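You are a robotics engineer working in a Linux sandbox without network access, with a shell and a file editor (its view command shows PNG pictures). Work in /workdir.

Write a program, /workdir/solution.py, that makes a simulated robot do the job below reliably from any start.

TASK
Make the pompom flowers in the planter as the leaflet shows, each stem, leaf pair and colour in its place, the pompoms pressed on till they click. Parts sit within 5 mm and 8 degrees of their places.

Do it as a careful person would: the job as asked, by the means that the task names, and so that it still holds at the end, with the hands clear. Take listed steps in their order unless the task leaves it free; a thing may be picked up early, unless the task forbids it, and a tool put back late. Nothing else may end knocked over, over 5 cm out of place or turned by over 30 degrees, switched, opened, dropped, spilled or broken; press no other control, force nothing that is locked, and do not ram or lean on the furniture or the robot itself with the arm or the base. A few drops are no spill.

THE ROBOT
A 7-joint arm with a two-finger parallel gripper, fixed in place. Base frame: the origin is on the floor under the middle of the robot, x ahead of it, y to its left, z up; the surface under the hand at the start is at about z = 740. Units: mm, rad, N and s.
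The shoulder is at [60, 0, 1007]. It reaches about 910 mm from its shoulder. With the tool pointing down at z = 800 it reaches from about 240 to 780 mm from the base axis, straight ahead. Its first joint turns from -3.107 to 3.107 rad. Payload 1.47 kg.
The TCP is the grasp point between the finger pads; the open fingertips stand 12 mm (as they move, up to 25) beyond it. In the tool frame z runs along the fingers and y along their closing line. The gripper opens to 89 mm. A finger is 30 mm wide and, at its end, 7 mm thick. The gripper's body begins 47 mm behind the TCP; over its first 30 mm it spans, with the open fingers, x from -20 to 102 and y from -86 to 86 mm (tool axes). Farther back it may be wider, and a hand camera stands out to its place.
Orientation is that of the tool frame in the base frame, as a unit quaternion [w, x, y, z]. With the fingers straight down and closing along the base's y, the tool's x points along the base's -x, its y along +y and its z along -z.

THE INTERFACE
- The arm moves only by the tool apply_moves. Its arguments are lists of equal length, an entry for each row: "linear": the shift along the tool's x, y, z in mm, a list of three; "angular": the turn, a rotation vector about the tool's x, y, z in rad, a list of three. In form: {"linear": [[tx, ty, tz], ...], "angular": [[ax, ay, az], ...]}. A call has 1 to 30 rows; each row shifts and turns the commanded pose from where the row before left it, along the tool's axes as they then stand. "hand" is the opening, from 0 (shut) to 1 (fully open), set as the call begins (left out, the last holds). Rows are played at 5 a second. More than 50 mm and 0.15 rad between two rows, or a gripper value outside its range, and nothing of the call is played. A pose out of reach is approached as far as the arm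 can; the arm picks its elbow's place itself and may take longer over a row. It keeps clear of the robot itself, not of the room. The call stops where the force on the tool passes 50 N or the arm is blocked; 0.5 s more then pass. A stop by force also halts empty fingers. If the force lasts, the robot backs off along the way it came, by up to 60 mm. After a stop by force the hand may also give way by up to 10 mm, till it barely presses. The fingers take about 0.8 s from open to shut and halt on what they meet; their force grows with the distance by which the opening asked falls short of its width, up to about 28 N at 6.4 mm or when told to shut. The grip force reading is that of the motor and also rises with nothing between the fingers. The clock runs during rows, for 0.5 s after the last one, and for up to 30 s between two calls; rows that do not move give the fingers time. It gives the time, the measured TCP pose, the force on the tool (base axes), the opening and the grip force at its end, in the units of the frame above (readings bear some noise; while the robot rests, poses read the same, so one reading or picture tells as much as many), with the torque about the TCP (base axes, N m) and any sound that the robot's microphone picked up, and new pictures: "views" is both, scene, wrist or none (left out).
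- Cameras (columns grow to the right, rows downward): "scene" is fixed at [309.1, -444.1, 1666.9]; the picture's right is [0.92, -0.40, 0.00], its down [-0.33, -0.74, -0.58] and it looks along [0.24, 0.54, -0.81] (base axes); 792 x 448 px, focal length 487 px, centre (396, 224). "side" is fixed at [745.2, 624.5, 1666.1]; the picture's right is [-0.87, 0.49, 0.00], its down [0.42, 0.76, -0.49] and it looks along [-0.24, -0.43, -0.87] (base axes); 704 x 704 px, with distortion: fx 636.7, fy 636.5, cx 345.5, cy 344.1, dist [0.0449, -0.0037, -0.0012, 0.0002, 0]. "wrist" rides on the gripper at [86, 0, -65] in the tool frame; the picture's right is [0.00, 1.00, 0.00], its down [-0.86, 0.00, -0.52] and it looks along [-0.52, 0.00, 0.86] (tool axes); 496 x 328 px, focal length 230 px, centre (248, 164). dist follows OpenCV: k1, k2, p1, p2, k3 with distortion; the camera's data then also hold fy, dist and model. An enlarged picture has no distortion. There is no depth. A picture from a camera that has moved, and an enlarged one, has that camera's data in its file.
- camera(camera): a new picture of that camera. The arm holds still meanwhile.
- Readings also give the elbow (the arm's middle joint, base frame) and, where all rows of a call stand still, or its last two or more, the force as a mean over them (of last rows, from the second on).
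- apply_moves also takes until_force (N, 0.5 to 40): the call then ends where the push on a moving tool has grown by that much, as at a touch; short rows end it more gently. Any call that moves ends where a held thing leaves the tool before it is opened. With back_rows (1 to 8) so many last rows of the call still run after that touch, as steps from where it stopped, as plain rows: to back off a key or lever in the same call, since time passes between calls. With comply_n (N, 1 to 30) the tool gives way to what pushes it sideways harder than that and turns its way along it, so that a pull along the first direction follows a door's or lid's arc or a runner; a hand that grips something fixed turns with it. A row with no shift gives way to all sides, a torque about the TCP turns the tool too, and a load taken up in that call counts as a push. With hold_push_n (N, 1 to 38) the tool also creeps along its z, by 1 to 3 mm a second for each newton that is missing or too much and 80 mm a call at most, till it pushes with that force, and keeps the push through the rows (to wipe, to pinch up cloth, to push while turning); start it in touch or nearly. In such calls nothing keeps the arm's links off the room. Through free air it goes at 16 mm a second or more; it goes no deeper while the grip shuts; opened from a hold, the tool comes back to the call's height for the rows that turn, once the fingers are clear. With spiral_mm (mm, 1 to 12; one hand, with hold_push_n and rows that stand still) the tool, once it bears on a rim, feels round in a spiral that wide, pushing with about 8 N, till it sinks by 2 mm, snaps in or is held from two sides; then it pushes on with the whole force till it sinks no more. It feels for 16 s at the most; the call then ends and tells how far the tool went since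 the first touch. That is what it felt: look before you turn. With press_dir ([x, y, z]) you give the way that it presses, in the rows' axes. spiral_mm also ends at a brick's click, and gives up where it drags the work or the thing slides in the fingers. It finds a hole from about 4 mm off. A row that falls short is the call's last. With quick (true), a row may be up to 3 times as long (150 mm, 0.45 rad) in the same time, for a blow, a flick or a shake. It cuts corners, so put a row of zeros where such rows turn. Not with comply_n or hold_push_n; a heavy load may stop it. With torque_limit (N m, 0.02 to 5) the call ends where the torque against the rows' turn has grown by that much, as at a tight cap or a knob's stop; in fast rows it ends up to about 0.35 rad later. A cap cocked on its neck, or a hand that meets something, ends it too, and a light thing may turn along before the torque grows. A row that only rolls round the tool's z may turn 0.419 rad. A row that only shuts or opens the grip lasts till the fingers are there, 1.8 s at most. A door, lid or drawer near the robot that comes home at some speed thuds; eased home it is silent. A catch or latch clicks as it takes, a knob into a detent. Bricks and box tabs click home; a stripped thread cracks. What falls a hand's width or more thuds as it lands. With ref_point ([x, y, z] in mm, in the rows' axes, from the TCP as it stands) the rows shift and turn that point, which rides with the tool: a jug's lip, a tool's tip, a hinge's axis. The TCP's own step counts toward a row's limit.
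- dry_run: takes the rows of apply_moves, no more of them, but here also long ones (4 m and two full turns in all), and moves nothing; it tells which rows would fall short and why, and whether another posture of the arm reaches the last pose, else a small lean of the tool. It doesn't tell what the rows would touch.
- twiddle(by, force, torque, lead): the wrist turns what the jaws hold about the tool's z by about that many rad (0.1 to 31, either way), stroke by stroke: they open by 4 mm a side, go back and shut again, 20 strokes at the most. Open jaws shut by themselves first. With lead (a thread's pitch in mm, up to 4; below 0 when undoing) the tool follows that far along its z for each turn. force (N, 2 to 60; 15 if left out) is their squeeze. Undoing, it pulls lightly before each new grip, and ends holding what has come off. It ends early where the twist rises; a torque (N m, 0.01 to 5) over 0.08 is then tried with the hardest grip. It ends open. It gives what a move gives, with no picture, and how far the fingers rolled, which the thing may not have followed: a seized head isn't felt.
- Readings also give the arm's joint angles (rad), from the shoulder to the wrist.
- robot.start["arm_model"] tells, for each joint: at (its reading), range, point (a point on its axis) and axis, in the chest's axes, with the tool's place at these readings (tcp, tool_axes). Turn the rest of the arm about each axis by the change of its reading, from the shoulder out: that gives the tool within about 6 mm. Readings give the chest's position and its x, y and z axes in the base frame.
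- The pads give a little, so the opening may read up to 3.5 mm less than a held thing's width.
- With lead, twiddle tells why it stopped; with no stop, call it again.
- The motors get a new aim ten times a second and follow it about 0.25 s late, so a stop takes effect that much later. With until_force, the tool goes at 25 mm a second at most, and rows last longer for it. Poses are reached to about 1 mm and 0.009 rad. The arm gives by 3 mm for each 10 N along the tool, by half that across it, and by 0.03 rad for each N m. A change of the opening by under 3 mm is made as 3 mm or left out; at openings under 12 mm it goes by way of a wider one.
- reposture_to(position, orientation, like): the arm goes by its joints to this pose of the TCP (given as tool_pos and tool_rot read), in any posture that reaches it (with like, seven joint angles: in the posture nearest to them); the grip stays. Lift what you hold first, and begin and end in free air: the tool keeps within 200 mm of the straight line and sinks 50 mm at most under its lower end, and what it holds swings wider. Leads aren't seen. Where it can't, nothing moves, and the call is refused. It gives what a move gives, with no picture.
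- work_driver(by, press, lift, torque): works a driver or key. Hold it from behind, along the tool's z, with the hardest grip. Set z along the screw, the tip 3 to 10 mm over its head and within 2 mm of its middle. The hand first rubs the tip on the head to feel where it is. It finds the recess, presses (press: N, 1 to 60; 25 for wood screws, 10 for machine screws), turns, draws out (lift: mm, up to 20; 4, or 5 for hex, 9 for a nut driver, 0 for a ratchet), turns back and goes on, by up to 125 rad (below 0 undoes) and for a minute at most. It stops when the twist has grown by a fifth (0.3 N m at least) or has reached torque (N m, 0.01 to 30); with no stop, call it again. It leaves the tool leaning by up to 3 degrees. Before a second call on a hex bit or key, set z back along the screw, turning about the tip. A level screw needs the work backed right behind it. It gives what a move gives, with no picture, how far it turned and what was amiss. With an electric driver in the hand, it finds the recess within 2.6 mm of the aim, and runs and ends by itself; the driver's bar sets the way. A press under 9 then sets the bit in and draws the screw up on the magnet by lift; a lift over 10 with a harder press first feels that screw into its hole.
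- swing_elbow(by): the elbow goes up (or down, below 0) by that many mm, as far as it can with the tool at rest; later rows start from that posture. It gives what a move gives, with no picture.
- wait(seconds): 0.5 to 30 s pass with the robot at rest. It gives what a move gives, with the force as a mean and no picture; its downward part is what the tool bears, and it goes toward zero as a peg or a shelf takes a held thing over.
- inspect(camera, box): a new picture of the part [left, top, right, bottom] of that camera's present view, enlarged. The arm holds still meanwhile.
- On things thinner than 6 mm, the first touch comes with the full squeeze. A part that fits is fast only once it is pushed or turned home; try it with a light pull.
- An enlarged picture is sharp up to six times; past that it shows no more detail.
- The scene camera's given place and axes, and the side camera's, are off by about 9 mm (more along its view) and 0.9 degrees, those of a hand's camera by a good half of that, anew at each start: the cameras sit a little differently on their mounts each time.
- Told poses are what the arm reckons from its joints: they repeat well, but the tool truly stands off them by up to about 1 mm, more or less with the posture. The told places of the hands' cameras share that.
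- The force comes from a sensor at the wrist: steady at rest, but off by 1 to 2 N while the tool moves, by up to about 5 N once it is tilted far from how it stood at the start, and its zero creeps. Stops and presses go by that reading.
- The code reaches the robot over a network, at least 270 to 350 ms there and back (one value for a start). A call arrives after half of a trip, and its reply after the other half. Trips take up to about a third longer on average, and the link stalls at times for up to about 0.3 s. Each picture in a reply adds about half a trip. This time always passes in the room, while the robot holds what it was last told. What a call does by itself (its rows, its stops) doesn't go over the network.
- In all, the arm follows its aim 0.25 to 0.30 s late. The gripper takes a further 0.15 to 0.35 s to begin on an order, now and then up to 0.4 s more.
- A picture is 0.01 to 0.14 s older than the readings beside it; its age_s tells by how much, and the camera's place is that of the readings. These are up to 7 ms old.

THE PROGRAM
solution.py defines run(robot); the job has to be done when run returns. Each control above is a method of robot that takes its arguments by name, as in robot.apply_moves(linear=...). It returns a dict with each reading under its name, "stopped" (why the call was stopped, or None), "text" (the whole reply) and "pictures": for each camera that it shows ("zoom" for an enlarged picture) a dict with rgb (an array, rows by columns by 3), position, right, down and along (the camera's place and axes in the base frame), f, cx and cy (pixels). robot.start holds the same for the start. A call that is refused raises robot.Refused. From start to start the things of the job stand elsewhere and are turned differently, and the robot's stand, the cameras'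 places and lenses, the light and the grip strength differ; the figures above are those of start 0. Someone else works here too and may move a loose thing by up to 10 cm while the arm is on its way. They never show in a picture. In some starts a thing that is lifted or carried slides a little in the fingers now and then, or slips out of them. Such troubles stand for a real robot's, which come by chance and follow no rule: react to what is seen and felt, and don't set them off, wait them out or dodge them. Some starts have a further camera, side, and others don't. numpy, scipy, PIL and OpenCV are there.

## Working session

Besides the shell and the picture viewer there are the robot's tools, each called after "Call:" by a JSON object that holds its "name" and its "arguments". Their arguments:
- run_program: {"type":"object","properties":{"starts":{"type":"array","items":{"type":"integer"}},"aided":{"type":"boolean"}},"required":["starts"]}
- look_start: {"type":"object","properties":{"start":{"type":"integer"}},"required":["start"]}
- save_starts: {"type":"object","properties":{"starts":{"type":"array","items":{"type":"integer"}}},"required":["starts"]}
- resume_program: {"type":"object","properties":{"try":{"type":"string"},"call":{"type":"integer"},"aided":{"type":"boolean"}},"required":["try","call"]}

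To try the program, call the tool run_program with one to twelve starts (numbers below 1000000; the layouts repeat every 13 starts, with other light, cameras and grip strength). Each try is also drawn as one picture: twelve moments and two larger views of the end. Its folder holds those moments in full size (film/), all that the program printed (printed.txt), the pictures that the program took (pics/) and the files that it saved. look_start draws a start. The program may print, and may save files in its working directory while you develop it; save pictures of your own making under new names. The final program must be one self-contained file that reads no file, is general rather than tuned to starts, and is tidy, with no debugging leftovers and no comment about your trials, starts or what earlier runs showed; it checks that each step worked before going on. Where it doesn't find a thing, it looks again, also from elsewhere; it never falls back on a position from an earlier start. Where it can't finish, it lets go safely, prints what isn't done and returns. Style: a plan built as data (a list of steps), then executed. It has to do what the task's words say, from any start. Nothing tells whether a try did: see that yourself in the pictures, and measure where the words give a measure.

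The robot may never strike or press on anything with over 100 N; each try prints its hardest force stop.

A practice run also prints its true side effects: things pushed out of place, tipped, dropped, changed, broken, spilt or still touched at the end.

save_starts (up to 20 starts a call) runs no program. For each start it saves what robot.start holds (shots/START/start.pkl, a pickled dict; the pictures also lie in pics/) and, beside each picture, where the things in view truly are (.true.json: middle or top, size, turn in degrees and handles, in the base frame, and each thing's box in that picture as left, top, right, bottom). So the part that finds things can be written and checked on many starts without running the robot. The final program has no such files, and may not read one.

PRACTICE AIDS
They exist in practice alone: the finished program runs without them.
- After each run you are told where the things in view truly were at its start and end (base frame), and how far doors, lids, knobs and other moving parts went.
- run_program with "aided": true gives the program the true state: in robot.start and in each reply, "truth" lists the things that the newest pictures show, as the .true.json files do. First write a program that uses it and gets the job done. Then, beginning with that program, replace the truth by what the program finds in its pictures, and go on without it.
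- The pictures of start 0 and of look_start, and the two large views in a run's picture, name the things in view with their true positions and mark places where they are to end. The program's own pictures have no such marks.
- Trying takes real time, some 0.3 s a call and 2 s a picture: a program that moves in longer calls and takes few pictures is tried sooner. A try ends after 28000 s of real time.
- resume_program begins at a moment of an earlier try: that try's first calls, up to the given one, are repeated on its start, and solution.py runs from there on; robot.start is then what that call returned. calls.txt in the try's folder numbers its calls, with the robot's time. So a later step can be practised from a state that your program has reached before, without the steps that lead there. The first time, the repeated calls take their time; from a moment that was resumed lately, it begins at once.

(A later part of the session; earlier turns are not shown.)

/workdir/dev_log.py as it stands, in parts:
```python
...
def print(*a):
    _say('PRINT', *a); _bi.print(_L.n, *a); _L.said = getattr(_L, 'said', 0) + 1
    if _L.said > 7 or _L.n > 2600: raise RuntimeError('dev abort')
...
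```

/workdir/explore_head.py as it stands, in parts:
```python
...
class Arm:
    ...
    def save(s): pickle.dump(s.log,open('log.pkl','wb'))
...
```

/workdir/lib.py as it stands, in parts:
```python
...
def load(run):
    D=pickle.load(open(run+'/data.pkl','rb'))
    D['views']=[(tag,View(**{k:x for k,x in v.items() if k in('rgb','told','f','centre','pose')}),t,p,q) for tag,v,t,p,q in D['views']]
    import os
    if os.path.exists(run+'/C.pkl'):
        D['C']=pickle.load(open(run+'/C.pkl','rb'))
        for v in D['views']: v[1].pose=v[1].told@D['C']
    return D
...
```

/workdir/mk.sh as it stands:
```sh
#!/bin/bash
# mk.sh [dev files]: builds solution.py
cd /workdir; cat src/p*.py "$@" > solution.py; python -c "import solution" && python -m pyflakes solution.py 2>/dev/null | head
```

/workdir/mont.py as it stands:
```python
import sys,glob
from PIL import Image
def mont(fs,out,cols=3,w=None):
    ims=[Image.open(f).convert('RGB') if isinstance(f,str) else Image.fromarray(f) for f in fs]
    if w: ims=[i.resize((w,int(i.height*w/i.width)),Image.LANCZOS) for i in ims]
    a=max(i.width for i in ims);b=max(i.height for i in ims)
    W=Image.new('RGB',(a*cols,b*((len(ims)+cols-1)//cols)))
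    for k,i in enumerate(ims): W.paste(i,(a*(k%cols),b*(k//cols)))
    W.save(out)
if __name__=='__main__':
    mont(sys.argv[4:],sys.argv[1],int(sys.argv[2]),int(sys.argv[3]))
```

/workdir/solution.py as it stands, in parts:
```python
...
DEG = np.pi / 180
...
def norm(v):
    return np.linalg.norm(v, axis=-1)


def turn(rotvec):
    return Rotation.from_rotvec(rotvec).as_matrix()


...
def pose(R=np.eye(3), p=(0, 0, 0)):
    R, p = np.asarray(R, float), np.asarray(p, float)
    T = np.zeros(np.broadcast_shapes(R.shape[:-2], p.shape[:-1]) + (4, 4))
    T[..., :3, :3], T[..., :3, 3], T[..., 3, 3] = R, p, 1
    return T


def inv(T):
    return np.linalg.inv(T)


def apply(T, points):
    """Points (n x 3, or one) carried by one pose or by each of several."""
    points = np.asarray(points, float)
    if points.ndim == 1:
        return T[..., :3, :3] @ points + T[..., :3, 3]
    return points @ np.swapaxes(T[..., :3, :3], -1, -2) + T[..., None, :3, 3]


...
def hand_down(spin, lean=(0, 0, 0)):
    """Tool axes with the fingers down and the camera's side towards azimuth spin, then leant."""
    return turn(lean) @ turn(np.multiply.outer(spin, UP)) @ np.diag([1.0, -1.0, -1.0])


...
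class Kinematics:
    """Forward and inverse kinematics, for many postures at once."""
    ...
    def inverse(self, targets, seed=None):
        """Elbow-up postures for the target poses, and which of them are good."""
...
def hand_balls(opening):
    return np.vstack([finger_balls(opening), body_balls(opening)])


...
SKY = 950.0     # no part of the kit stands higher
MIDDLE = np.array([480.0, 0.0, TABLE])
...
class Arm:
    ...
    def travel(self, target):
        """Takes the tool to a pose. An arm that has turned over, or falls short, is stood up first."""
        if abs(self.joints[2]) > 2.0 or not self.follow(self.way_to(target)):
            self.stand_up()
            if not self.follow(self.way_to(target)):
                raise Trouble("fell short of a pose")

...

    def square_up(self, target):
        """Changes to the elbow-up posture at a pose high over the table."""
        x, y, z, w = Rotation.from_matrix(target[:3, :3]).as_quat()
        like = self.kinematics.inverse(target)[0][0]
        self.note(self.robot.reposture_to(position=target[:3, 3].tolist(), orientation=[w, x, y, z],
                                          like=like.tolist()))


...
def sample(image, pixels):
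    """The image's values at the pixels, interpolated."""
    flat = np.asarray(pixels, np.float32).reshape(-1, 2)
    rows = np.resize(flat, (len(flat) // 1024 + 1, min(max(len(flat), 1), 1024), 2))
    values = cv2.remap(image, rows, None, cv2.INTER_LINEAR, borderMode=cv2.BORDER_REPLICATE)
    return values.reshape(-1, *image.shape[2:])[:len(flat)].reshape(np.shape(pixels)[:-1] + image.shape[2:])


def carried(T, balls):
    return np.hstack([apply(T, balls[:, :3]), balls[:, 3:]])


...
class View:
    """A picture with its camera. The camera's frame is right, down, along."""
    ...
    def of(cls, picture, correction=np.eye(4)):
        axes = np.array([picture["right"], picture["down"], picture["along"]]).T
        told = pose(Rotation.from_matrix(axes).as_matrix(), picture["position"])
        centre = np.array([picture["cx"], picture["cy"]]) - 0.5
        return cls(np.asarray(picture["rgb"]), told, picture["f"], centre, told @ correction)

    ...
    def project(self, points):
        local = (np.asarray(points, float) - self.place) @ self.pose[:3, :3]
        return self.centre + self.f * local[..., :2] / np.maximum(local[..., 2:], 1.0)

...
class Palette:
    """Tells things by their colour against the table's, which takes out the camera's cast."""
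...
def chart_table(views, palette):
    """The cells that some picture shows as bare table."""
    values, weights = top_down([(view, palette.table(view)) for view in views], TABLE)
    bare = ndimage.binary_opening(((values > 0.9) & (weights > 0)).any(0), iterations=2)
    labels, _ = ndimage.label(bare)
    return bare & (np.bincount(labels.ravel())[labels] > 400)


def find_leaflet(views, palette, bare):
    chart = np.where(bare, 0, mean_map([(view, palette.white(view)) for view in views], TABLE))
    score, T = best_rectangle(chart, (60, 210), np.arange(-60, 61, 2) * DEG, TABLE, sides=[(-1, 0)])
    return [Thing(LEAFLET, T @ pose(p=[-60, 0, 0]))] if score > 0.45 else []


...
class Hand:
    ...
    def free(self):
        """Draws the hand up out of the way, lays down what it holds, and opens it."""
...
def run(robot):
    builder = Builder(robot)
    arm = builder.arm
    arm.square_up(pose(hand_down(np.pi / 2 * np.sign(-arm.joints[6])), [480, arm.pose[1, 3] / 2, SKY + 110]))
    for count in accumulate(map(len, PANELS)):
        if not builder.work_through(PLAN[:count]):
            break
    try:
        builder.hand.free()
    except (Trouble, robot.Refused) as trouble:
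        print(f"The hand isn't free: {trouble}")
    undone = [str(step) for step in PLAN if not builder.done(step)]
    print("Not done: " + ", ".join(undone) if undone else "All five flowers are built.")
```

```bash
cd /workdir; cat lib.py | head -60; ls runs/036_start300/pics | head -20; ls runs/036_start300/pics | wc -l; cat runs/036_start300/pics/$(ls runs/036_start300/pics | grep json | sed -n 8p); python3 - <<'E'
import json,glob
for s in range(13):
    for f in sorted(glob.glob(f'shots/{s}/pics/*.true.json')):
        t=[x for x in json.load(open(f))['things'] if 'leaflet' in x['name']]
        if t: print(s,f,t[0]); break
    else: print(s,'none')
E
```

```text
import pickle,glob,sys,time
from mont import mont
for _f in sorted(glob.glob('/workdir/src/p*.py')): exec(compile(open(_f).read(),_f,'exec'))
np.set_printoptions(precision=2,suppress=True,linewidth=170)
def load(run):
    D=pickle.load(open(run+'/data.pkl','rb'))
    D['views']=[(tag,View(**{k:x for k,x in v.items() if k in('rgb','told','f','centre','pose')}),t,p,q) for tag,v,t,p,q in D['views']]
    import os
    if os.path.exists(run+'/C.pkl'):
        D['C']=pickle.load(open(run+'/C.pkl','rb'))
        for v in D['views']: v[1].pose=v[1].told@D['C']
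    return D
RUNS=sorted(glob.glob('runs/009_start*'))+['runs/008_start9']
def draw(v,T,pieces,k=2,col=(255,0,0),im=None):
    if im is None: im=cv2.resize(v.rgb,None,fx=k,fy=k,interpolation=cv2.INTER_CUBIC)
    p,n=outline(v,T,pieces,0.8)
    for u in (v.project(apply(T,p))+.5)*k-.5: cv2.circle(im,tuple(int(round(a)) for a in u),1,col,-1)
    return im
def blinded(v,p,opening=89):
    b=hand_balls(opening);b=b[b[:,2]>-50]+[0,0,0,2.5];v.blind=v.blot(carried(p,b));return v

from PIL import Image
import os
class Rec:
    def __init__(s,run):
        s.run=run if '/' in run else 'runs/'+run; s.calls=[]; s.meta={}; s.states={}
        f=open(s.run+'/rec.pkl','rb')
        while True:
            try: name,kw,r=pickle.load(f)
            except EOFError: break
            if name=='view': s.meta[kw['n']]=kw
            elif name=='state': s.states[kw['n']]=kw['data']
            else: s.calls.append((name,kw,r))
        s.C=np.eye(4)
        if s.meta: m=s.meta[max(s.meta)]; s.C=inv(m['told'])@m['pose']
    def rgb(s,n,cam=None):
        if not hasattr(s,'files'):
            fs=sorted(glob.glob(s.run+'/pics/*.png'),key=lambda f:int(os.path.basename(f).split('_')[0]))
            fs=[f for f in fs if int(os.path.basename(f).split('_')[0])>0]; ns=s.pics()
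            if len(fs)!=len(ns): print('pics',len(fs),'calls with pictures',len(ns))
            s.files=dict(zip(ns,fs))
        return np.array(Image.open(s.files[n]).convert('RGB'))
    def reply(s,n):
        r=dict(s.calls[n][2]); r['pictures']={k:{**p,'rgb':s.rgb(n,k) if n else None} for k,p in r['pictures'].items()}; return r
    def last(s,n):
        while 'opening' not in s.calls[n][2]: n-=1
        return s.calls[n][2]
    def tool(s,n):
        r=s.last(n);w,x,y,z=r['tool_rot'];return pose(Rotation.from_quat([x,y,z,w]).as_matrix(),r['tool_pos'])
    def view(s,n,load=True):
        r=s.reply(n); v=View.of(list(r['pictures'].values())[0],s.C); v.n=n
        b=hand_balls(s.last(n)['opening']);b=b[b[:,2]>-50]
        if load and n in s.meta: b=np.vstack([b,s.meta[n]['load']])
        v.blind=v.blot(carried(s.tool(n),b+[0,0,0,2])); return v
    def pics(s,a=0,b=10**6): return [n for n,c in enumerate(s.calls) if a<=n<=b and n and c[2]['pictures']]
    def truth(s,n):
        t=s.calls[n][2].get('truth'); return t['things'] if isinstance(t,dict) else t
    def palette(s): return Palette([s.view(n) for n in s.pics()[1:5]])
    def recalibrate(s):
        P=s.pics();pal=s.palette();W=[n for n in P[1:] if s.calls[n][0]=='camera' and n<16]
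000_scene.json
000_scene.png
000_side.json
000_side.png
000_wrist.json
000_wrist.png
001_wrist.json
001_wrist.png
012_wrist.json
012_wrist.png
014_wrist.json
014_wrist.png
018_wrist.json
018_wrist.png
020_wrist.json
020_wrist.png
023_zoom.json
023_zoom.png
026_zoom.json
026_zoom.png
890
{"position": [518.2, 331.0, 1125.2], "right": [1.0, 0.0021, 0.0008], "down": [0.0013, -0.8559, 0.517], "along": [0.0018, -0.517, -0.8559], "f": 230.4, "cx": 248.0, "cy": 164.0, "age_s": 0.045}0 none
1 none
2 none
3 none
4 none
5 none
6 none
7 none
8 none
9 none
10 none
11 none
12 none
```

```bash
cd /workdir && cat > t80.py <<'E'
exec(open('solution.py').read())
import glob, json, os
from PIL import Image
def pics(run):
    out=[]
    for f in sorted(glob.glob(run+'/pics/*.json'),key=lambda f:int(os.path.basename(f).split('_')[0])):
        if 'wrist' in f or 'zoom' in f:
            if f.endswith('true.json'): continue
            d=json.load(open(f)); d['file']=f[:-5]+'.png'; out.append(d)
    return out
def view(d):
    v=View.of({**d,'rgb':np.array(Image.open(d['file']).convert('RGB'))}); v.blind=np.zeros(v.rgb.shape[:2],np.float32)
    if 'wrist' in d['file']: v.blind[200:,:170]=1; v.blind[200:,326:]=1
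    return v
tiles=[]
for run in ['runs/030_start208']+[f'runs/036_start{s}' for s in range(300,312)]:
    P=pics(run); W=[view(d) for d in P[2:] if 'wrist' in d['file']][:4]
    pal=Palette(W); bare=chart_table(W,pal); L=find_leaflet(W,pal,bare)
    if not L: print(run,'no leaflet'); continue
    T=L[0].pose@pose(turn(27*DEG*Y))
    ys,zs=np.meshgrid(np.linspace(30,-240,540),np.linspace(125,-15,280))
    pts=apply(T,np.stack([0*ys,ys,zs],-1).reshape(-1,3))
    probe=apply(T,np.array([[0,y,z] for y in(-15,-105,-195) for z in(25,70)],float))
    best=[]
    for d in P[:260]:
        v=View.of({**d,'rgb':np.zeros((int(d['cy']*2) if 'wrist' in d['file'] else 1,1,3),np.uint8)})
        size=np.array(Image.open(d['file']).size); px=v.project(probe)
        if ((probe-v.place)@v.pose[:3,2]>30).all() and (px>0).all() and (px<size).all():
            ray=(probe-v.place)@v.pose[:3,:3]; 
            best.append((cv2.contourArea(cv2.convexHull(px.astype(np.float32)))*min(1,(700/d['f']))**2,d['file'],d))
    best.sort(key=lambda b:-b[0]); row=[]
    for b in best[:2]:
        v=view(b[2]); im=sample(v.rgb,v.project(pts)).reshape(280,540,3).astype(float)
        im=(255*np.clip(im/np.percentile(im.reshape(-1,3),85,axis=0),0,1)**0.6).astype(np.uint8).copy()
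        cv2.putText(im,run[-3:]+' L%d'%(int(run[-3:])%13),(4,18),0,0.6,(255,0,0),2); row.append(im)
    print(run,[round(b[0]) for b in best[:2]])
    tiles+=row[:1]
while len(tiles)%3: tiles.append(np.zeros_like(tiles[0]))
Image.fromarray(np.vstack([np.hstack(tiles[i:i+3]) for i in range(0,len(tiles),3)])).save('v/leaflets.png')
E
python3 t80.py 2>&1 | tail -20 | cut -c1-200
```

```text
runs/030_start208 [7372, 6158]
runs/036_start300 [5123, 5029]
runs/036_start301 [3388, 2026]
runs/036_start302 [8037, 7007]
runs/036_start303 [3783, 1621]
runs/036_start304 [7704, 7116]
runs/036_start305 [6741, 6204]
runs/036_start306 [6579, 6342]
runs/036_start307 [6925, 6819]
runs/036_start308 [8581, 6564]
runs/036_start309 [4326, 3820]
runs/036_start310 [5758, 4773]
runs/036_start311 [8106, 6205]
```

View /workdir/v/leaflets.png

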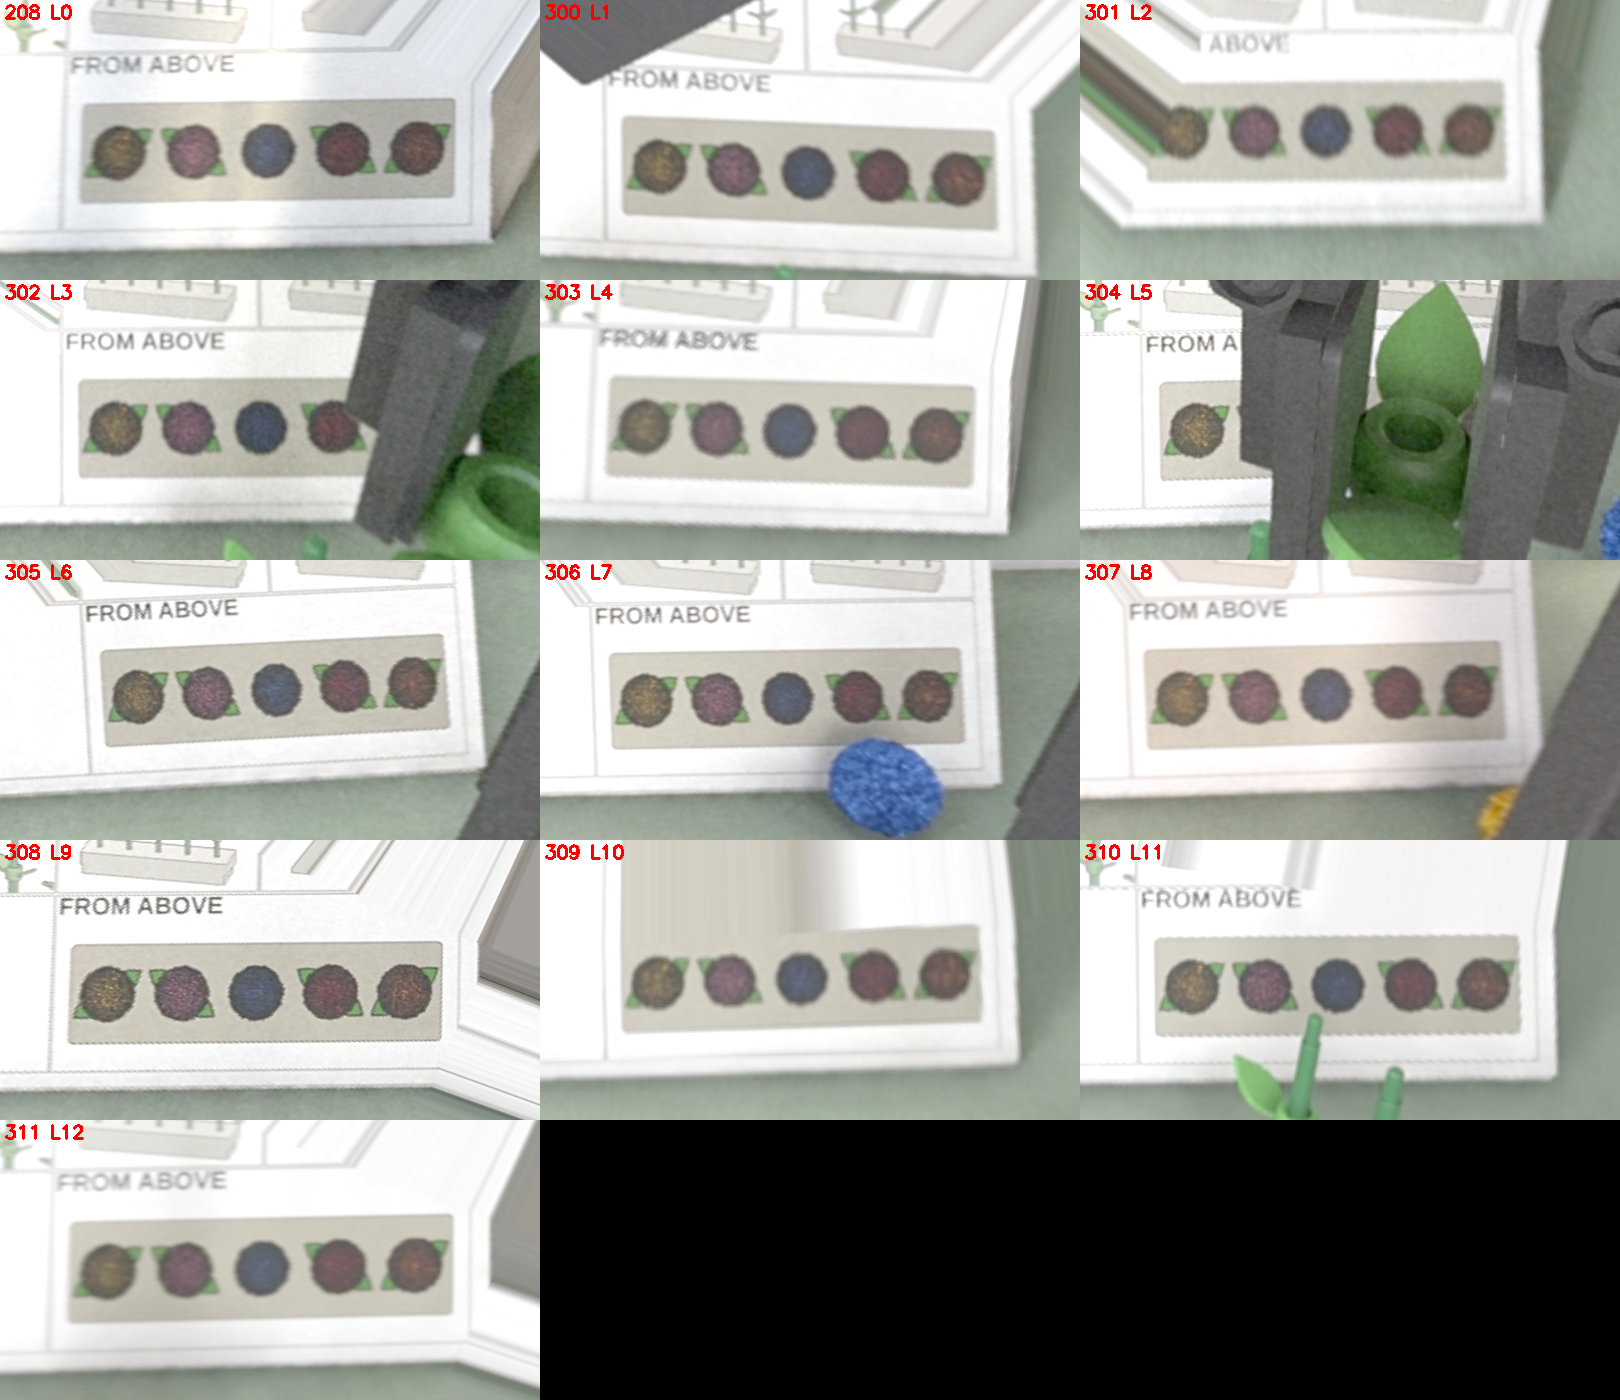

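```bash
cd /workdir && sed -e "s#for run in .*#for run in ['runs/036_start302','runs/036_start304']:#" -e 's/best\[:2\]:/best[:30:5]:/' -e 's/tiles+=row\[:1\]/tiles+=row/' t80.py > t81.py && python3 t81.py 2>&1 | tail -5 | cut -c1-200; head -3 runs/036_start311/calls.txt | cut -c1-300; grep -n "left the tool" runs/036_start311/calls.txt | cut -c1-400; wc -l runs/036_start311/calls.txt
```

```text
runs/036_start302 [8037, 7007]
runs/036_start304 [7704, 7116]
1 0.2 s camera
2 3.2 s reposture_to
3 4.3 s apply_moves
2138 runs/036_start311/calls.txt
```

View /workdir/v/leaflets.png

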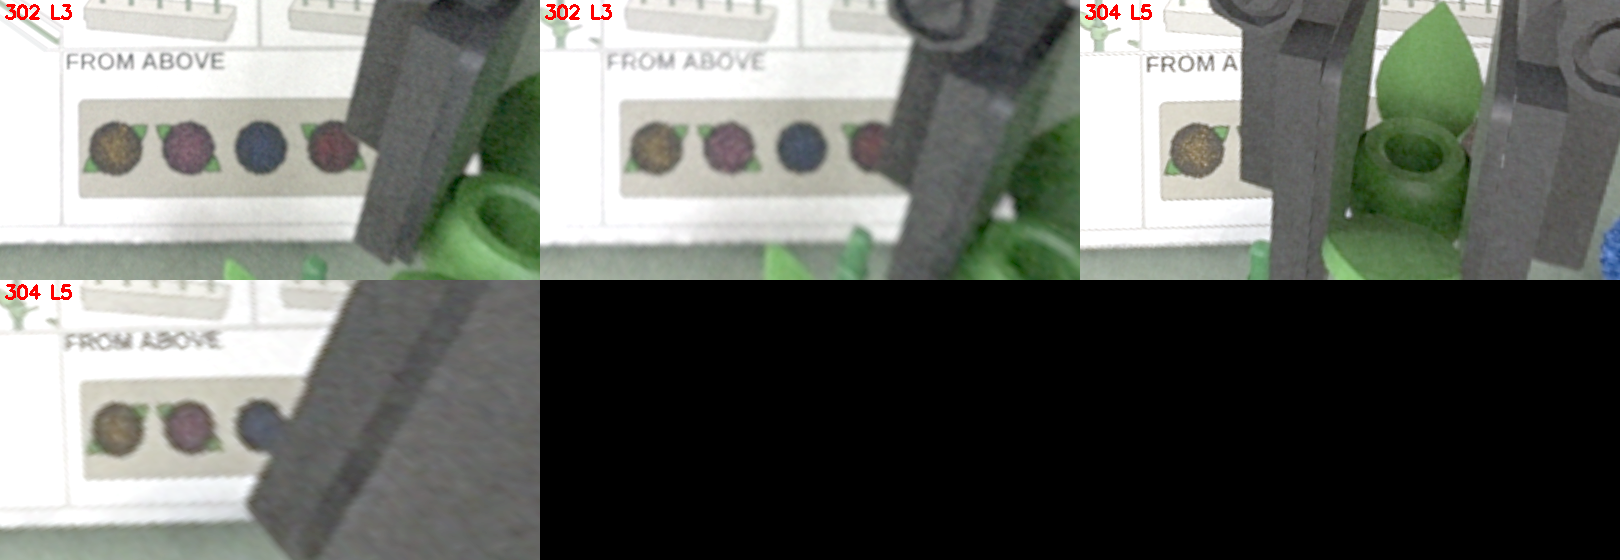

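```bash
cd /workdir && sed -e "s#for run in .*#for run in ['runs/030_start211','runs/030_start200','runs/029_start159','runs/029_start161','runs/026_start133','runs/026_start135']:#" -e 's/best\[:2\]:/best[:6:3]:/' -e 's/tiles+=row\[:1\]/tiles+=row/' t80.py > t81.py && python3 t81.py 2>&1 | tail -8 | cut -c1-200
python3 - <<'E'
import json,glob,os
calls={int(l.split()[0]):l.strip() for l in open('runs/036_start311/calls.txt')}
for f in sorted(glob.glob('runs/036_start311/pics/*.json'),key=lambda f:int(os.path.basename(f).split('_')[0])):
    pass
t=[(n,float(l.split()[1]),l.split()[3]) for n,l in calls.items()]
print([ (n,s,w) for n,s,w in t if 1500<s<1900 and w=='camera'])
print([os.path.basename(f) for f in sorted(glob.glob('runs/036_start311/pics/*wrist.json'),key=lambda f:int(os.path.basename(f).split('_')[0]))][30:90])
E
```

```text
runs/030_start211 [59]
runs/030_start200 [6649, 5701]
runs/029_start159 [7526, 7486]
runs/029_start161 [7186, 6899]
runs/026_start133 []
runs/026_start135 [7958, 6979]
[(683, 1578.5, 'camera'), (778, 1864.8, 'camera')]
['974_wrist.json', '980_wrist.json', '987_wrist.json', '993_wrist.json', '999_wrist.json', '1022_wrist.json', '1028_wrist.json', '1034_wrist.json', '1040_wrist.json', '1063_wrist.json', '1069_wrist.json', '1075_wrist.json', '1081_wrist.json', '1109_wrist.json', '1117_wrist.json', '1123_wrist.json', '1129_wrist.json', '1135_wrist.json', '1163_wrist.json', '1169_wrist.json', '1175_wrist.json', '1181_wrist.json', '1210_wrist.json', '1216_wrist.json', '1222_wrist.json', '1228_wrist.json', '1251_wrist.json', '1258_wrist.json', '1264_wrist.json', '1270_wrist.json', '1276_wrist.json', '1304_wrist.json', '1311_wrist.json', '1317_wrist.json', '1323_wrist.json', '1346_wrist.json', '1352_wrist.json', '1358_wrist.json', '1364_wrist.json',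 '1387_wrist.json', '1393_wrist.json', '1399_wrist.json', '1406_wrist.json', '1412_wrist.json', '1435_wrist.json', '1442_wrist.json', '1448_wrist.json', '1454_wrist.json', '1482_wrist.json', '1488_wrist.json', '1494_wrist.json', '1500_wrist.json', '1524_wrist.json', '1530_wrist.json', '1536_wrist.json', '1542_wrist.json', '1548_wrist.json', '1571_wrist.json', '1577_wrist.json', '1583_wrist.json']
```

View /workdir/v/leaflets.png

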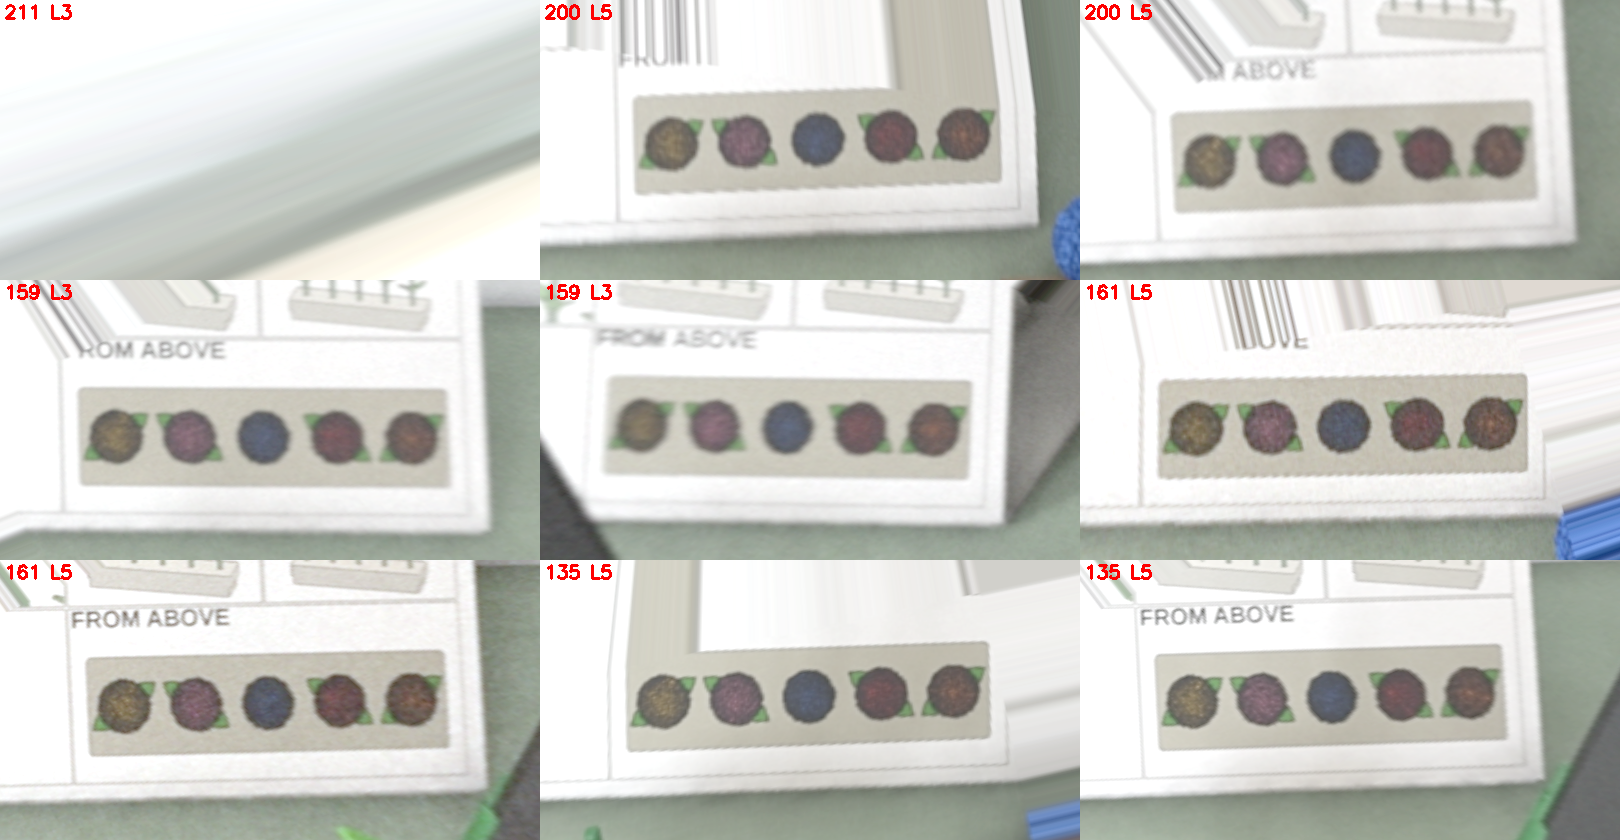

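```bash
cd /workdir && python3 - <<'E'
import json,glob,os
calls={int(l.split()[0]):l.strip() for l in open('runs/036_start311/calls.txt')}
fs=sorted(glob.glob('runs/036_start311/pics/*.json'),key=lambda f:int(os.path.basename(f).split('_')[0]))
fs=[f for f in fs if int(os.path.basename(f).split('_')[0])>0]
ns=[n for n,l in calls.items() if l.split()[3] in('camera','inspect')]
print(len(fs),len(ns))
for n,f in zip(ns,fs):
    if 770<n<900:
        d=json.load(open(f)); print(calls[n],os.path.basename(f),d['position'],[round(a,2) for a in d['along']],round(d['f']))
E
sed -n 815,870p runs/036_start311/calls.txt | tr '\n' ';'; grep -n "def free_spots" -A22 solution.py
```

```text
1117 1117
778 1864.8 s camera 842_wrist.json [533.0, 23.1, 1044.3] [-0.36, 0.37, -0.86] 230
780 1867.3 s inspect 844_zoom.json [533.6, 22.2, 1019.1] [-0.36, 0.37, -0.85] 347
788 1881.9 s inspect 852_zoom.json [533.3, 21.5, 1023.3] [-0.36, 0.37, -0.85] 628
797 1898.4 s inspect 862_zoom.json [526.8, 19.7, 1065.2] [-0.33, 0.39, -0.86] 779
799 1903.3 s inspect 864_zoom.json [347.8, -425.2, 1053.2] [0.43, 0.26, -0.86] 799
801 1909.5 s inspect 866_zoom.json [568.9, -303.7, 1057.9] [-0.3, -0.36, -0.88] 886
803 1913.1 s inspect 868_zoom.json [692.5, -467.8, 1057.9] [-0.13, -0.56, -0.82] 763
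806 1925.2 s inspect 871_zoom.json [619.2, -367.7, 820.5] [-0.63, -0.55, -0.55] 944
810 1942.7 s inspect 875_zoom.json [381.3, -598.0, 819.9] [0.5, 0.67, -0.56] 910
814 1959.0 s inspect 879_zoom.json [428.8, -411.6, 819.6] [0.8, -0.31, -0.51] 1048
819 1976.6 s inspect 884_zoom.json [590.4, -577.4, 925.0] [-0.2, 0.19, -0.96] 1048
821 1980.4 s inspect 886_zoom.json [608.9, -591.6, 903.2] [-0.2, 0.19, -0.96] 669
835 2021.8 s inspect 901_zoom.json [484.1, -394.1, 1056.1] [-0.4, 0.33, -0.86] 799
837 2025.2 s inspect 903_zoom.json [333.2, -541.8, 1055.2] [-0.09, 0.51, -0.85] 840
839 2031.3 s inspect 905_zoom.json [463.3, -176.1, 1054.9] [-0.26, -0.45, -0.85] 969
844 2045.8 s inspect 910_zoom.json [317.7, -274.3, 831.4] [0.13, -0.88, -0.45] 586
860 2089.6 s camera 927_wrist.json [519.8, 111.2, 1124.9] [0.0, 0.52, -0.85] 230
861 2090.2 s inspect 928_zoom.json [519.8, 111.1, 1124.9] [0.0, 0.52, -0.85] 418
862 2090.8 s inspect 929_zoom.json [519.8, 111.1, 1124.9] [0.0, 0.52, -0.85] 418
863 2091.4 s inspect 930_zoom.json [519.8, 111.1, 1124.9] [0.0, 0.52, -0.85] 418
864 2092.0 s inspect 931_zoom.json [519.8, 111.1, 1124.9] [0.0, 0.52, -0.85] 418
866 2096.9 s camera 933_wrist.json [519.8, -389.5, 1124.0] [-0.0, 0.52, -0.86] 230
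867 2097.5 s inspect 934_zoom.json [519.8, -389.5, 1124.1] [-0.0, 0.52, -0.86] 418
868 2098.0 s inspect 935_zoom.json [519.8, -389.5, 1124.1] [-0.0, 0.52, -0.86] 418
869 2098.6 s inspect 936_zoom.json [519.8, -389.5, 1124.0] [-0.0, 0.52, -0.86] 418
870 2099.1 s inspect 937_zoom.json [519.8, -389.5, 1124.1] [-0.0, 0.52, -0.86] 418
872 2106.4 s camera 939_wrist.json [520.9, -169.1, 1124.5] [0.0, -0.52, -0.86] 230
873 2106.9 s inspect 940_zoom.json [520.8, -169.1, 1124.5] [0.0, -0.52, -0.86] 418
874 2107.5 s inspect 941_zoom.json [520.8, -169.1, 1124.5] [0.0, -0.52, -0.86] 418
875 2108.1 s inspect 942_zoom.json [520.8, -169.1, 1124.5] [0.0, -0.52, -0.86] 418
876 2108.6 s inspect 943_zoom.json [520.8, -169.1, 1124.5] [0.0, -0.52, -0.86] 418
878 2113.5 s camera 945_wrist.json [521.5, 331.2, 1124.9] [-0.0, -0.52, -0.85] 230
879 2114.0 s inspect 946_zoom.json [521.5, 331.2, 1124.8] [-0.0, -0.52, -0.85] 418
880 2114.6 s inspect 947_zoom.json [521.5, 331.2, 1124.8] [-0.0, -0.52, -0.85] 418
881 2115.2 s inspect 948_zoom.json [521.5, 331.2, 1124.8] [-0.0, -0.52, -0.85] 418
882 2115.8 s inspect 949_zoom.json [521.5, 331.2, 1124.8] [-0.0, -0.52, -0.85] 418
884 2121.8 s inspect 951_zoom.json [546.3, 199.9, 1107.0] [-0.09, -0.12, -0.99] 466
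886 2126.6 s inspect 953_zoom.json [619.5, -240.1, 1108.0] [-0.17, -0.47, -0.87] 490
888 2132.1 s inspect 955_zoom.json [581.5, -352.7, 1304.3] [0.26, 0.48, -0.84] 608
890 2135.8 s inspect 957_zoom.json [668.6, -21.5, 1307.4] [-0.2, 0.2, -0.96] 501
892 2142.0 s inspect 959_zoom.json [380.3, -82.4, 1306.4] [0.48, 0.18, -0.86] 549
894 2152.9 s inspect 961_zoom.json [377.0, -73.0, 1056.6] [0.41, 0.53, -0.74] 921
896 2158.6 s inspect 963_zoom.json [565.0, -79.2, 1052.8] [-0.46, 0.66, -0.6] 900
898 2162.6 s inspect 965_zoom.json [588.5, 81.7, 1053.3] [-0.56, 0.19, -0.8] 767
815 1962.2 s apply_moves;816 1963.3 s apply_moves;817 1970.2 s apply_moves;818 1976.3 s apply_moves;819 1976.6 s inspect;820 1980.0 s apply_moves;821 1980.4 s inspect;822 1983.3 s apply_moves;823 1984.4 s apply_moves;824 1985.5 s apply_moves;825 1987.6 s apply_moves;826 1988.8 s apply_moves;827 1991.8 s apply_moves;828 1993.4 s apply_moves;829 2008.4 s apply_moves;830 2011.9 s apply_moves;831 2013.6 s apply_moves;832 2014.7 s apply_moves;833 2017.8 s apply_moves;834 2021.4 s apply_moves;835 2021.8 s inspect;836 2024.8 s apply_moves;837 2025.2 s inspect;838 2031.0 s apply_moves;839 2031.3 s inspect;840 2034.0 s apply_moves;841 2035.2 s apply_moves;842 2038.0 s apply_moves;843 2045.4 s apply_moves;844 2045.8 s inspect;845 2048.8 s apply_moves;846 2049.9 s apply_moves;847 2051.0 s apply_moves;848 2053.3 s apply_moves;849 2054.4 s apply_moves;850 2057.3 s apply_moves;851 2059.1 s apply_moves;852 2070.0 s apply_moves;853 2072.0 s apply_moves;854 2073.1 s apply_moves;855 2077.8 s apply_moves;856 2079.0 s apply_moves;857 2081.2 s apply_moves;858 2082.3 s apply_moves;859 2089.2 s apply_moves;860 2089.6 s camera;861 2090.2 s inspect;862 2090.8 s inspect;863 2091.4 s inspect;864 2092.0 s inspect;865 2096.6 s apply_moves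;866 2096.9 s camera;867 2097.5 s inspect;868 2098.0 s inspect;869 2098.6 s inspect;870 2099.1 s inspect;1431:    def free_spots(self, near):
1432-        """A few places of bare table with room round them, the best first."""
1433-        inland = CELL * ndimage.distance_transform_edt(ndimage.binary_fill_holes(np.pad(self.bare, 1)))[1:-1, 1:-1]
1434-        bare = ndimage.binary_erosion(self.bare, iterations=6) & (inland > 55)
1435-        spots = (CELLS + TABLE * UP)[bare][::3]
1436-        solids = self.standing() + self.supports()[1:]
1437-        room = np.min([solid.distance(spots + 10 * UP) for solid in solids] + [inland[bare][::3]], axis=0)
1438-        cost = (np.maximum(0, 150 - room) / 50) ** 2 + ((norm(spots - [60, 0, TABLE]) - 480) / 90) ** 2
1439-        cost += norm(spots - near) / 400 + 100 * (room < 50)
1440-        chosen = []
1441-        while len(chosen) < 5 and cost.min() < 100:
1442-            chosen.append(spots[cost.argmin()])
1443-            cost[norm(spots - chosen[-1]) < 70] = np.inf
1444-        return chosen
1445-
1446-
1447-class Finder:
1448-    """Looks over the table and keeps the scene up to date."""
1449-
1450-    # Where the camera goes along y for a survey, and which side of the hand it is on.
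1451-    STATIONS = ((110, -1), (-390, -1), (-170, 1), (330, 1), (560, 1), (-600, -1))
1452-
1453-    def __init__(self, eye, scene):
```

```bash
cd /workdir && cat > t82.py <<'E'
exec(open('solution.py').read())
import glob, json, os
pl={300:((689,-28),(458,-118)),301:((436,104),(587,-92)),302:((447,99),(689,47)),303:((617,-154),(370,-173)),304:((658,20),(417,-37)),305:((604,150),(457,-50)),
306:((374,48),(620,18)),307:((483,173),(621,-33)),308:((427,55),(646,-61)),309:((669,91),(465,-51)),310:((688,33),(441,5)),311:((470,84),(693,-23))}
z=np.array([-0.52,0,0.86]); z/=norm(z); r=Y; mount=pose(np.array([r,np.cross(z,r),z]).T,[86,0,-65])
for s,(a,b) in pl.items():
    fs=sorted(glob.glob(f'runs/036_start{s}/pics/*.json'),key=lambda f:int(os.path.basename(f).split('_')[0]))
    d=json.load(open(fs[-1])); v=View.of({**d,'rgb':np.zeros((1,1,3))}); T=v.told@inv(mount)
    B=carried(T,hand_balls(89)); B0=carried(T,hand_balls(0)); low=(B[:,2]-B[:,3]).min(); B[:,2]+=max(0,SKY-low)
    C=np.c_[np.linspace(a,b,5),[895,928,862,928,895]]
    print(s,T[:3,3].round(),'lowest',round(low),'gap',round((norm(B[:,None,:3]-C)-B[:,3:]-21).min()), open(f'runs/036_start{s}/printed.txt').read().strip().splitlines()[-1][:60])
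E
python3 t82.py; grep -n "def all_round" -A26 solution.py; grep -n "def from_the_sky" -A12 solution.py
```

```text
300 [ 356. -263. 1257.] lowest 1240 gap 349 All five flowers are built.
301 [ 224.  -89. 1269.] lowest 1242 gap 388 All five flowers are built.
302 [ 406.  -78. 1207.] lowest 1182 gap 290 All five flowers are built.
303 [ 438.  153. 1227.] lowest 1201 gap 385 All five flowers are built.
304 [ 549.   13. 1016.] lowest 985 gap 37 All five flowers are built.
305 [ 295.  245. 1231.] lowest 1218 gap 374 All five flowers are built.
306 [ 418.  -23. 1012.] lowest 979 gap 80 All five flowers are built.
307 [ 370.  231. 1218.] lowest 1194 gap 294 All five flowers are built.
308 [ 479. -353. 1217.] lowest 1196 gap 380 All five flowers are built.
309 [709.  56. 984.] lowest 957 gap 31 All five flowers are built.
310 [ 483.  131. 1247.] lowest 1220 gap 294 All five flowers are built.
311 [704.  39. 995.] lowest 983 gap 65 Not done: orange pompom at hole 5, pink pompom at hole 2, re
1470:    def all_round(self, point, radius):
1471-        """Up to three close-ups from directions as well spread as the room allows, out of those
1472-        that show the ground there."""
1473-        directions, views = from_above(np.arange(0, 360, 30) * DEG, np.array([50, 63, 78]) * DEG), []
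1474-        rays = np.r_[point[:2], self.scene.floor(point) + 8] + np.multiply.outer(np.arange(0, 300, 10), directions)
1475-        clear = np.all([solid.distance(rays) > 0 for solid in self.scene.large()], axis=(0, 1))
1476-        directions = directions[clear] if clear.sum() > 8 else directions
1477-        while len(views) < 3:
1478-            used = np.array([unit(view.place - point) for view in views]).reshape(-1, 1, 3)
1479-            apart = angle_between(directions, used).min(0, initial=np.pi)
1480-            aside = np.abs(directions @ unit(np.cross(*used[:, 0]))) > 0.35 if len(views) == 2 else True
1481-            choices = ((apart > 32 * DEG) & aside, apart > 32 * DEG, apart > 20 * DEG, apart > 12 * DEG)
1482-            looks = (self.from_the_sky(point, radius, directions[choice]) for choice in choices if choice.any())
1483-            if (view := next(filter(None, looks), None)) is None:
1484-                break
1485-            views.append(view)
1486-        return views
1487-
1488-    def sweep(self):
1489-        """Wide pictures of the whole table; each sweep takes them from other places.
1490-        After the first, enlarged ones are added, which show a stem that lies far off."""
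1491-        scene, views, details = self.scene, [], []
1492-        x = (520, 430, 580)[self.surveys % 3]
1493-        self.surveys += 1
1494-        for y, side in self.STATIONS:
1495-            target = pose(hand_down(side * np.pi / 2), [x, y - 86 * side, SKY + 110])
1496-            postures, good = self.arm.kinematics.inverse(target)
1462:    def from_the_sky(self, point, radius, directions):
1463-        """A close-up taken with the whole hand higher than anything on the table."""
1464-        overhang = max(25, self.arm.load[:, 2].max(initial=0))
1465-        height = max(SKY + 75 + overhang - point[2], 3 * radius, 160)
1466-        places = point + directions * height / directions[:, 2:]
1467-        blockers = [solid for solid in self.scene.large() if solid.distance(point) > 0.9 * min(radius, 30)]
1468-        return self.eye.look(point, radius, places, blockers=blockers, solids=self.anything())
1469-
1470-    def all_round(self, point, radius):
1471-        """Up to three close-ups from directions as well spread as the room allows, out of those
1472-        that show the ground there."""
1473-        directions, views = from_above(np.arange(0, 360, 30) * DEG, np.array([50, 63, 78]) * DEG), []
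1474-        rays = np.r_[point[:2], self.scene.floor(point) + 8] + np.multiply.outer(np.arange(0, 300, 10), directions)
```

```bash
cd /workdir && cat ed.py && grep -ln "def square_up\|^def run" src/*.py && python3 - <<'E'
import glob
def sub(old,new):
    hits=[f for f in glob.glob('src/p*.py') if old in open(f).read()]
    assert len(hits)==1,(old,hits)
    s=open(hits[0]).read(); assert s.count(old)==1; open(hits[0],'w').write(s.replace(old,new))
sub('''    def square_up(self, target):
''','''    def aloft(self, height):
        """A pose that high over the kit and towards the middle of the table, with the fingers down."""
        spin = np.copysign(np.pi / 2, -self.joints[6])
        return pose(hand_down(spin), [MIDDLE[0], self.pose[1, 3] / 2, SKY + height])

    def square_up(self, target):
''')
sub('''    arm.square_up(pose(hand_down(np.pi / 2 * np.sign(-arm.joints[6])), [480, arm.pose[1, 3] / 2, SKY + 110]))
''','''    arm.square_up(arm.aloft(110))
''')
sub('''        builder.hand.free()
    except (Trouble, robot.Refused) as trouble:
        print(f"The hand isn't free: {trouble}")
''','''        builder.hand.free()
        arm.travel(arm.aloft(220))
    except (Trouble, robot.Refused) as trouble:
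        print(f"The hand isn't clear: {trouble}")
''')
E
./mk.sh; diff final_candidate_3.py solution.py; python3 - <<'E'
exec(open('solution.py').read())
import pickle
for s in range(13):
    st=pickle.load(open(f'shots/{s}/start.pkl','rb')); k=Kinematics(st)
    T=np.array([pose(hand_down(sp),[480,y,SKY+220]) for sp in(np.pi/2,-np.pi/2) for y in np.linspace(-300,300,7)])
    q,g=k.inverse(T); print(s,g.all(),q[:,1].min().round(2),q[:,3].min().round(2),q[:,5].max().round(2),np.abs(q[:,6]).max().round(2))
E
```

```text
def sub(f,a,b,n=1):
    f='/workdir/src/'+f if f[0]=='p' else '/workdir/'+f
    s=open(f).read(); assert s.count(a)>=1,(f,a); open(f,'w').write(s.replace(a,b) if n==0 else s.replace(a,b,n))
def cut(f,a,b,new):
    f='/workdir/src/'+f if f[0]=='p' else '/workdir/'+f
    s=open(f).read(); i=s.index(a); j=s.index(b,i+1) if b else len(s); open(f,'w').write(s[:i]+new+s[j:])
src/p2_arm.py
src/p9_build.py
448a449,453
>     def aloft(self, height):
>         """A pose that high over the kit and towards the middle of the table, with the fingers down."""
>         spin = np.copysign(np.pi / 2, -self.joints[6])
>         return pose(hand_down(spin), [MIDDLE[0], self.pose[1, 3] / 2, SKY + height])
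> 
2332c2337
<     arm.square_up(pose(hand_down(np.pi / 2 * np.sign(-arm.joints[6])), [480, arm.pose[1, 3] / 2, SKY + 110]))
---
>     arm.square_up(arm.aloft(110))
2337a2343
>         arm.travel(arm.aloft(220))
2339c2345
<         print(f"The hand isn't free: {trouble}")
---
>         print(f"The hand isn't clear: {trouble}")
0 True -0.14 1.17 1.75 2.19
1 True -0.14 1.17 1.75 2.19
2 True -0.14 1.17 1.75 2.19
3 True -0.14 1.17 1.75 2.19
4 True -0.14 1.17 1.75 2.19
5 True -0.14 1.17 1.75 2.19
6 True -0.14 1.17 1.75 2.19
7 True -0.14 1.17 1.74 2.19
8 True -0.14 1.17 1.75 2.19
9 True -0.14 1.17 1.75 2.19
10 True -0.14 1.17 1.75 2.19
11 True -0.14 1.17 1.75 2.19
12 True -0.14 1.17 1.75 2.19
```

```bash
cd /workdir && cp solution.py final_candidate_4.py && python3 -m pyflakes solution.py 2>&1 | head -3
```

```text
python3.13: No module named pyflakes
```

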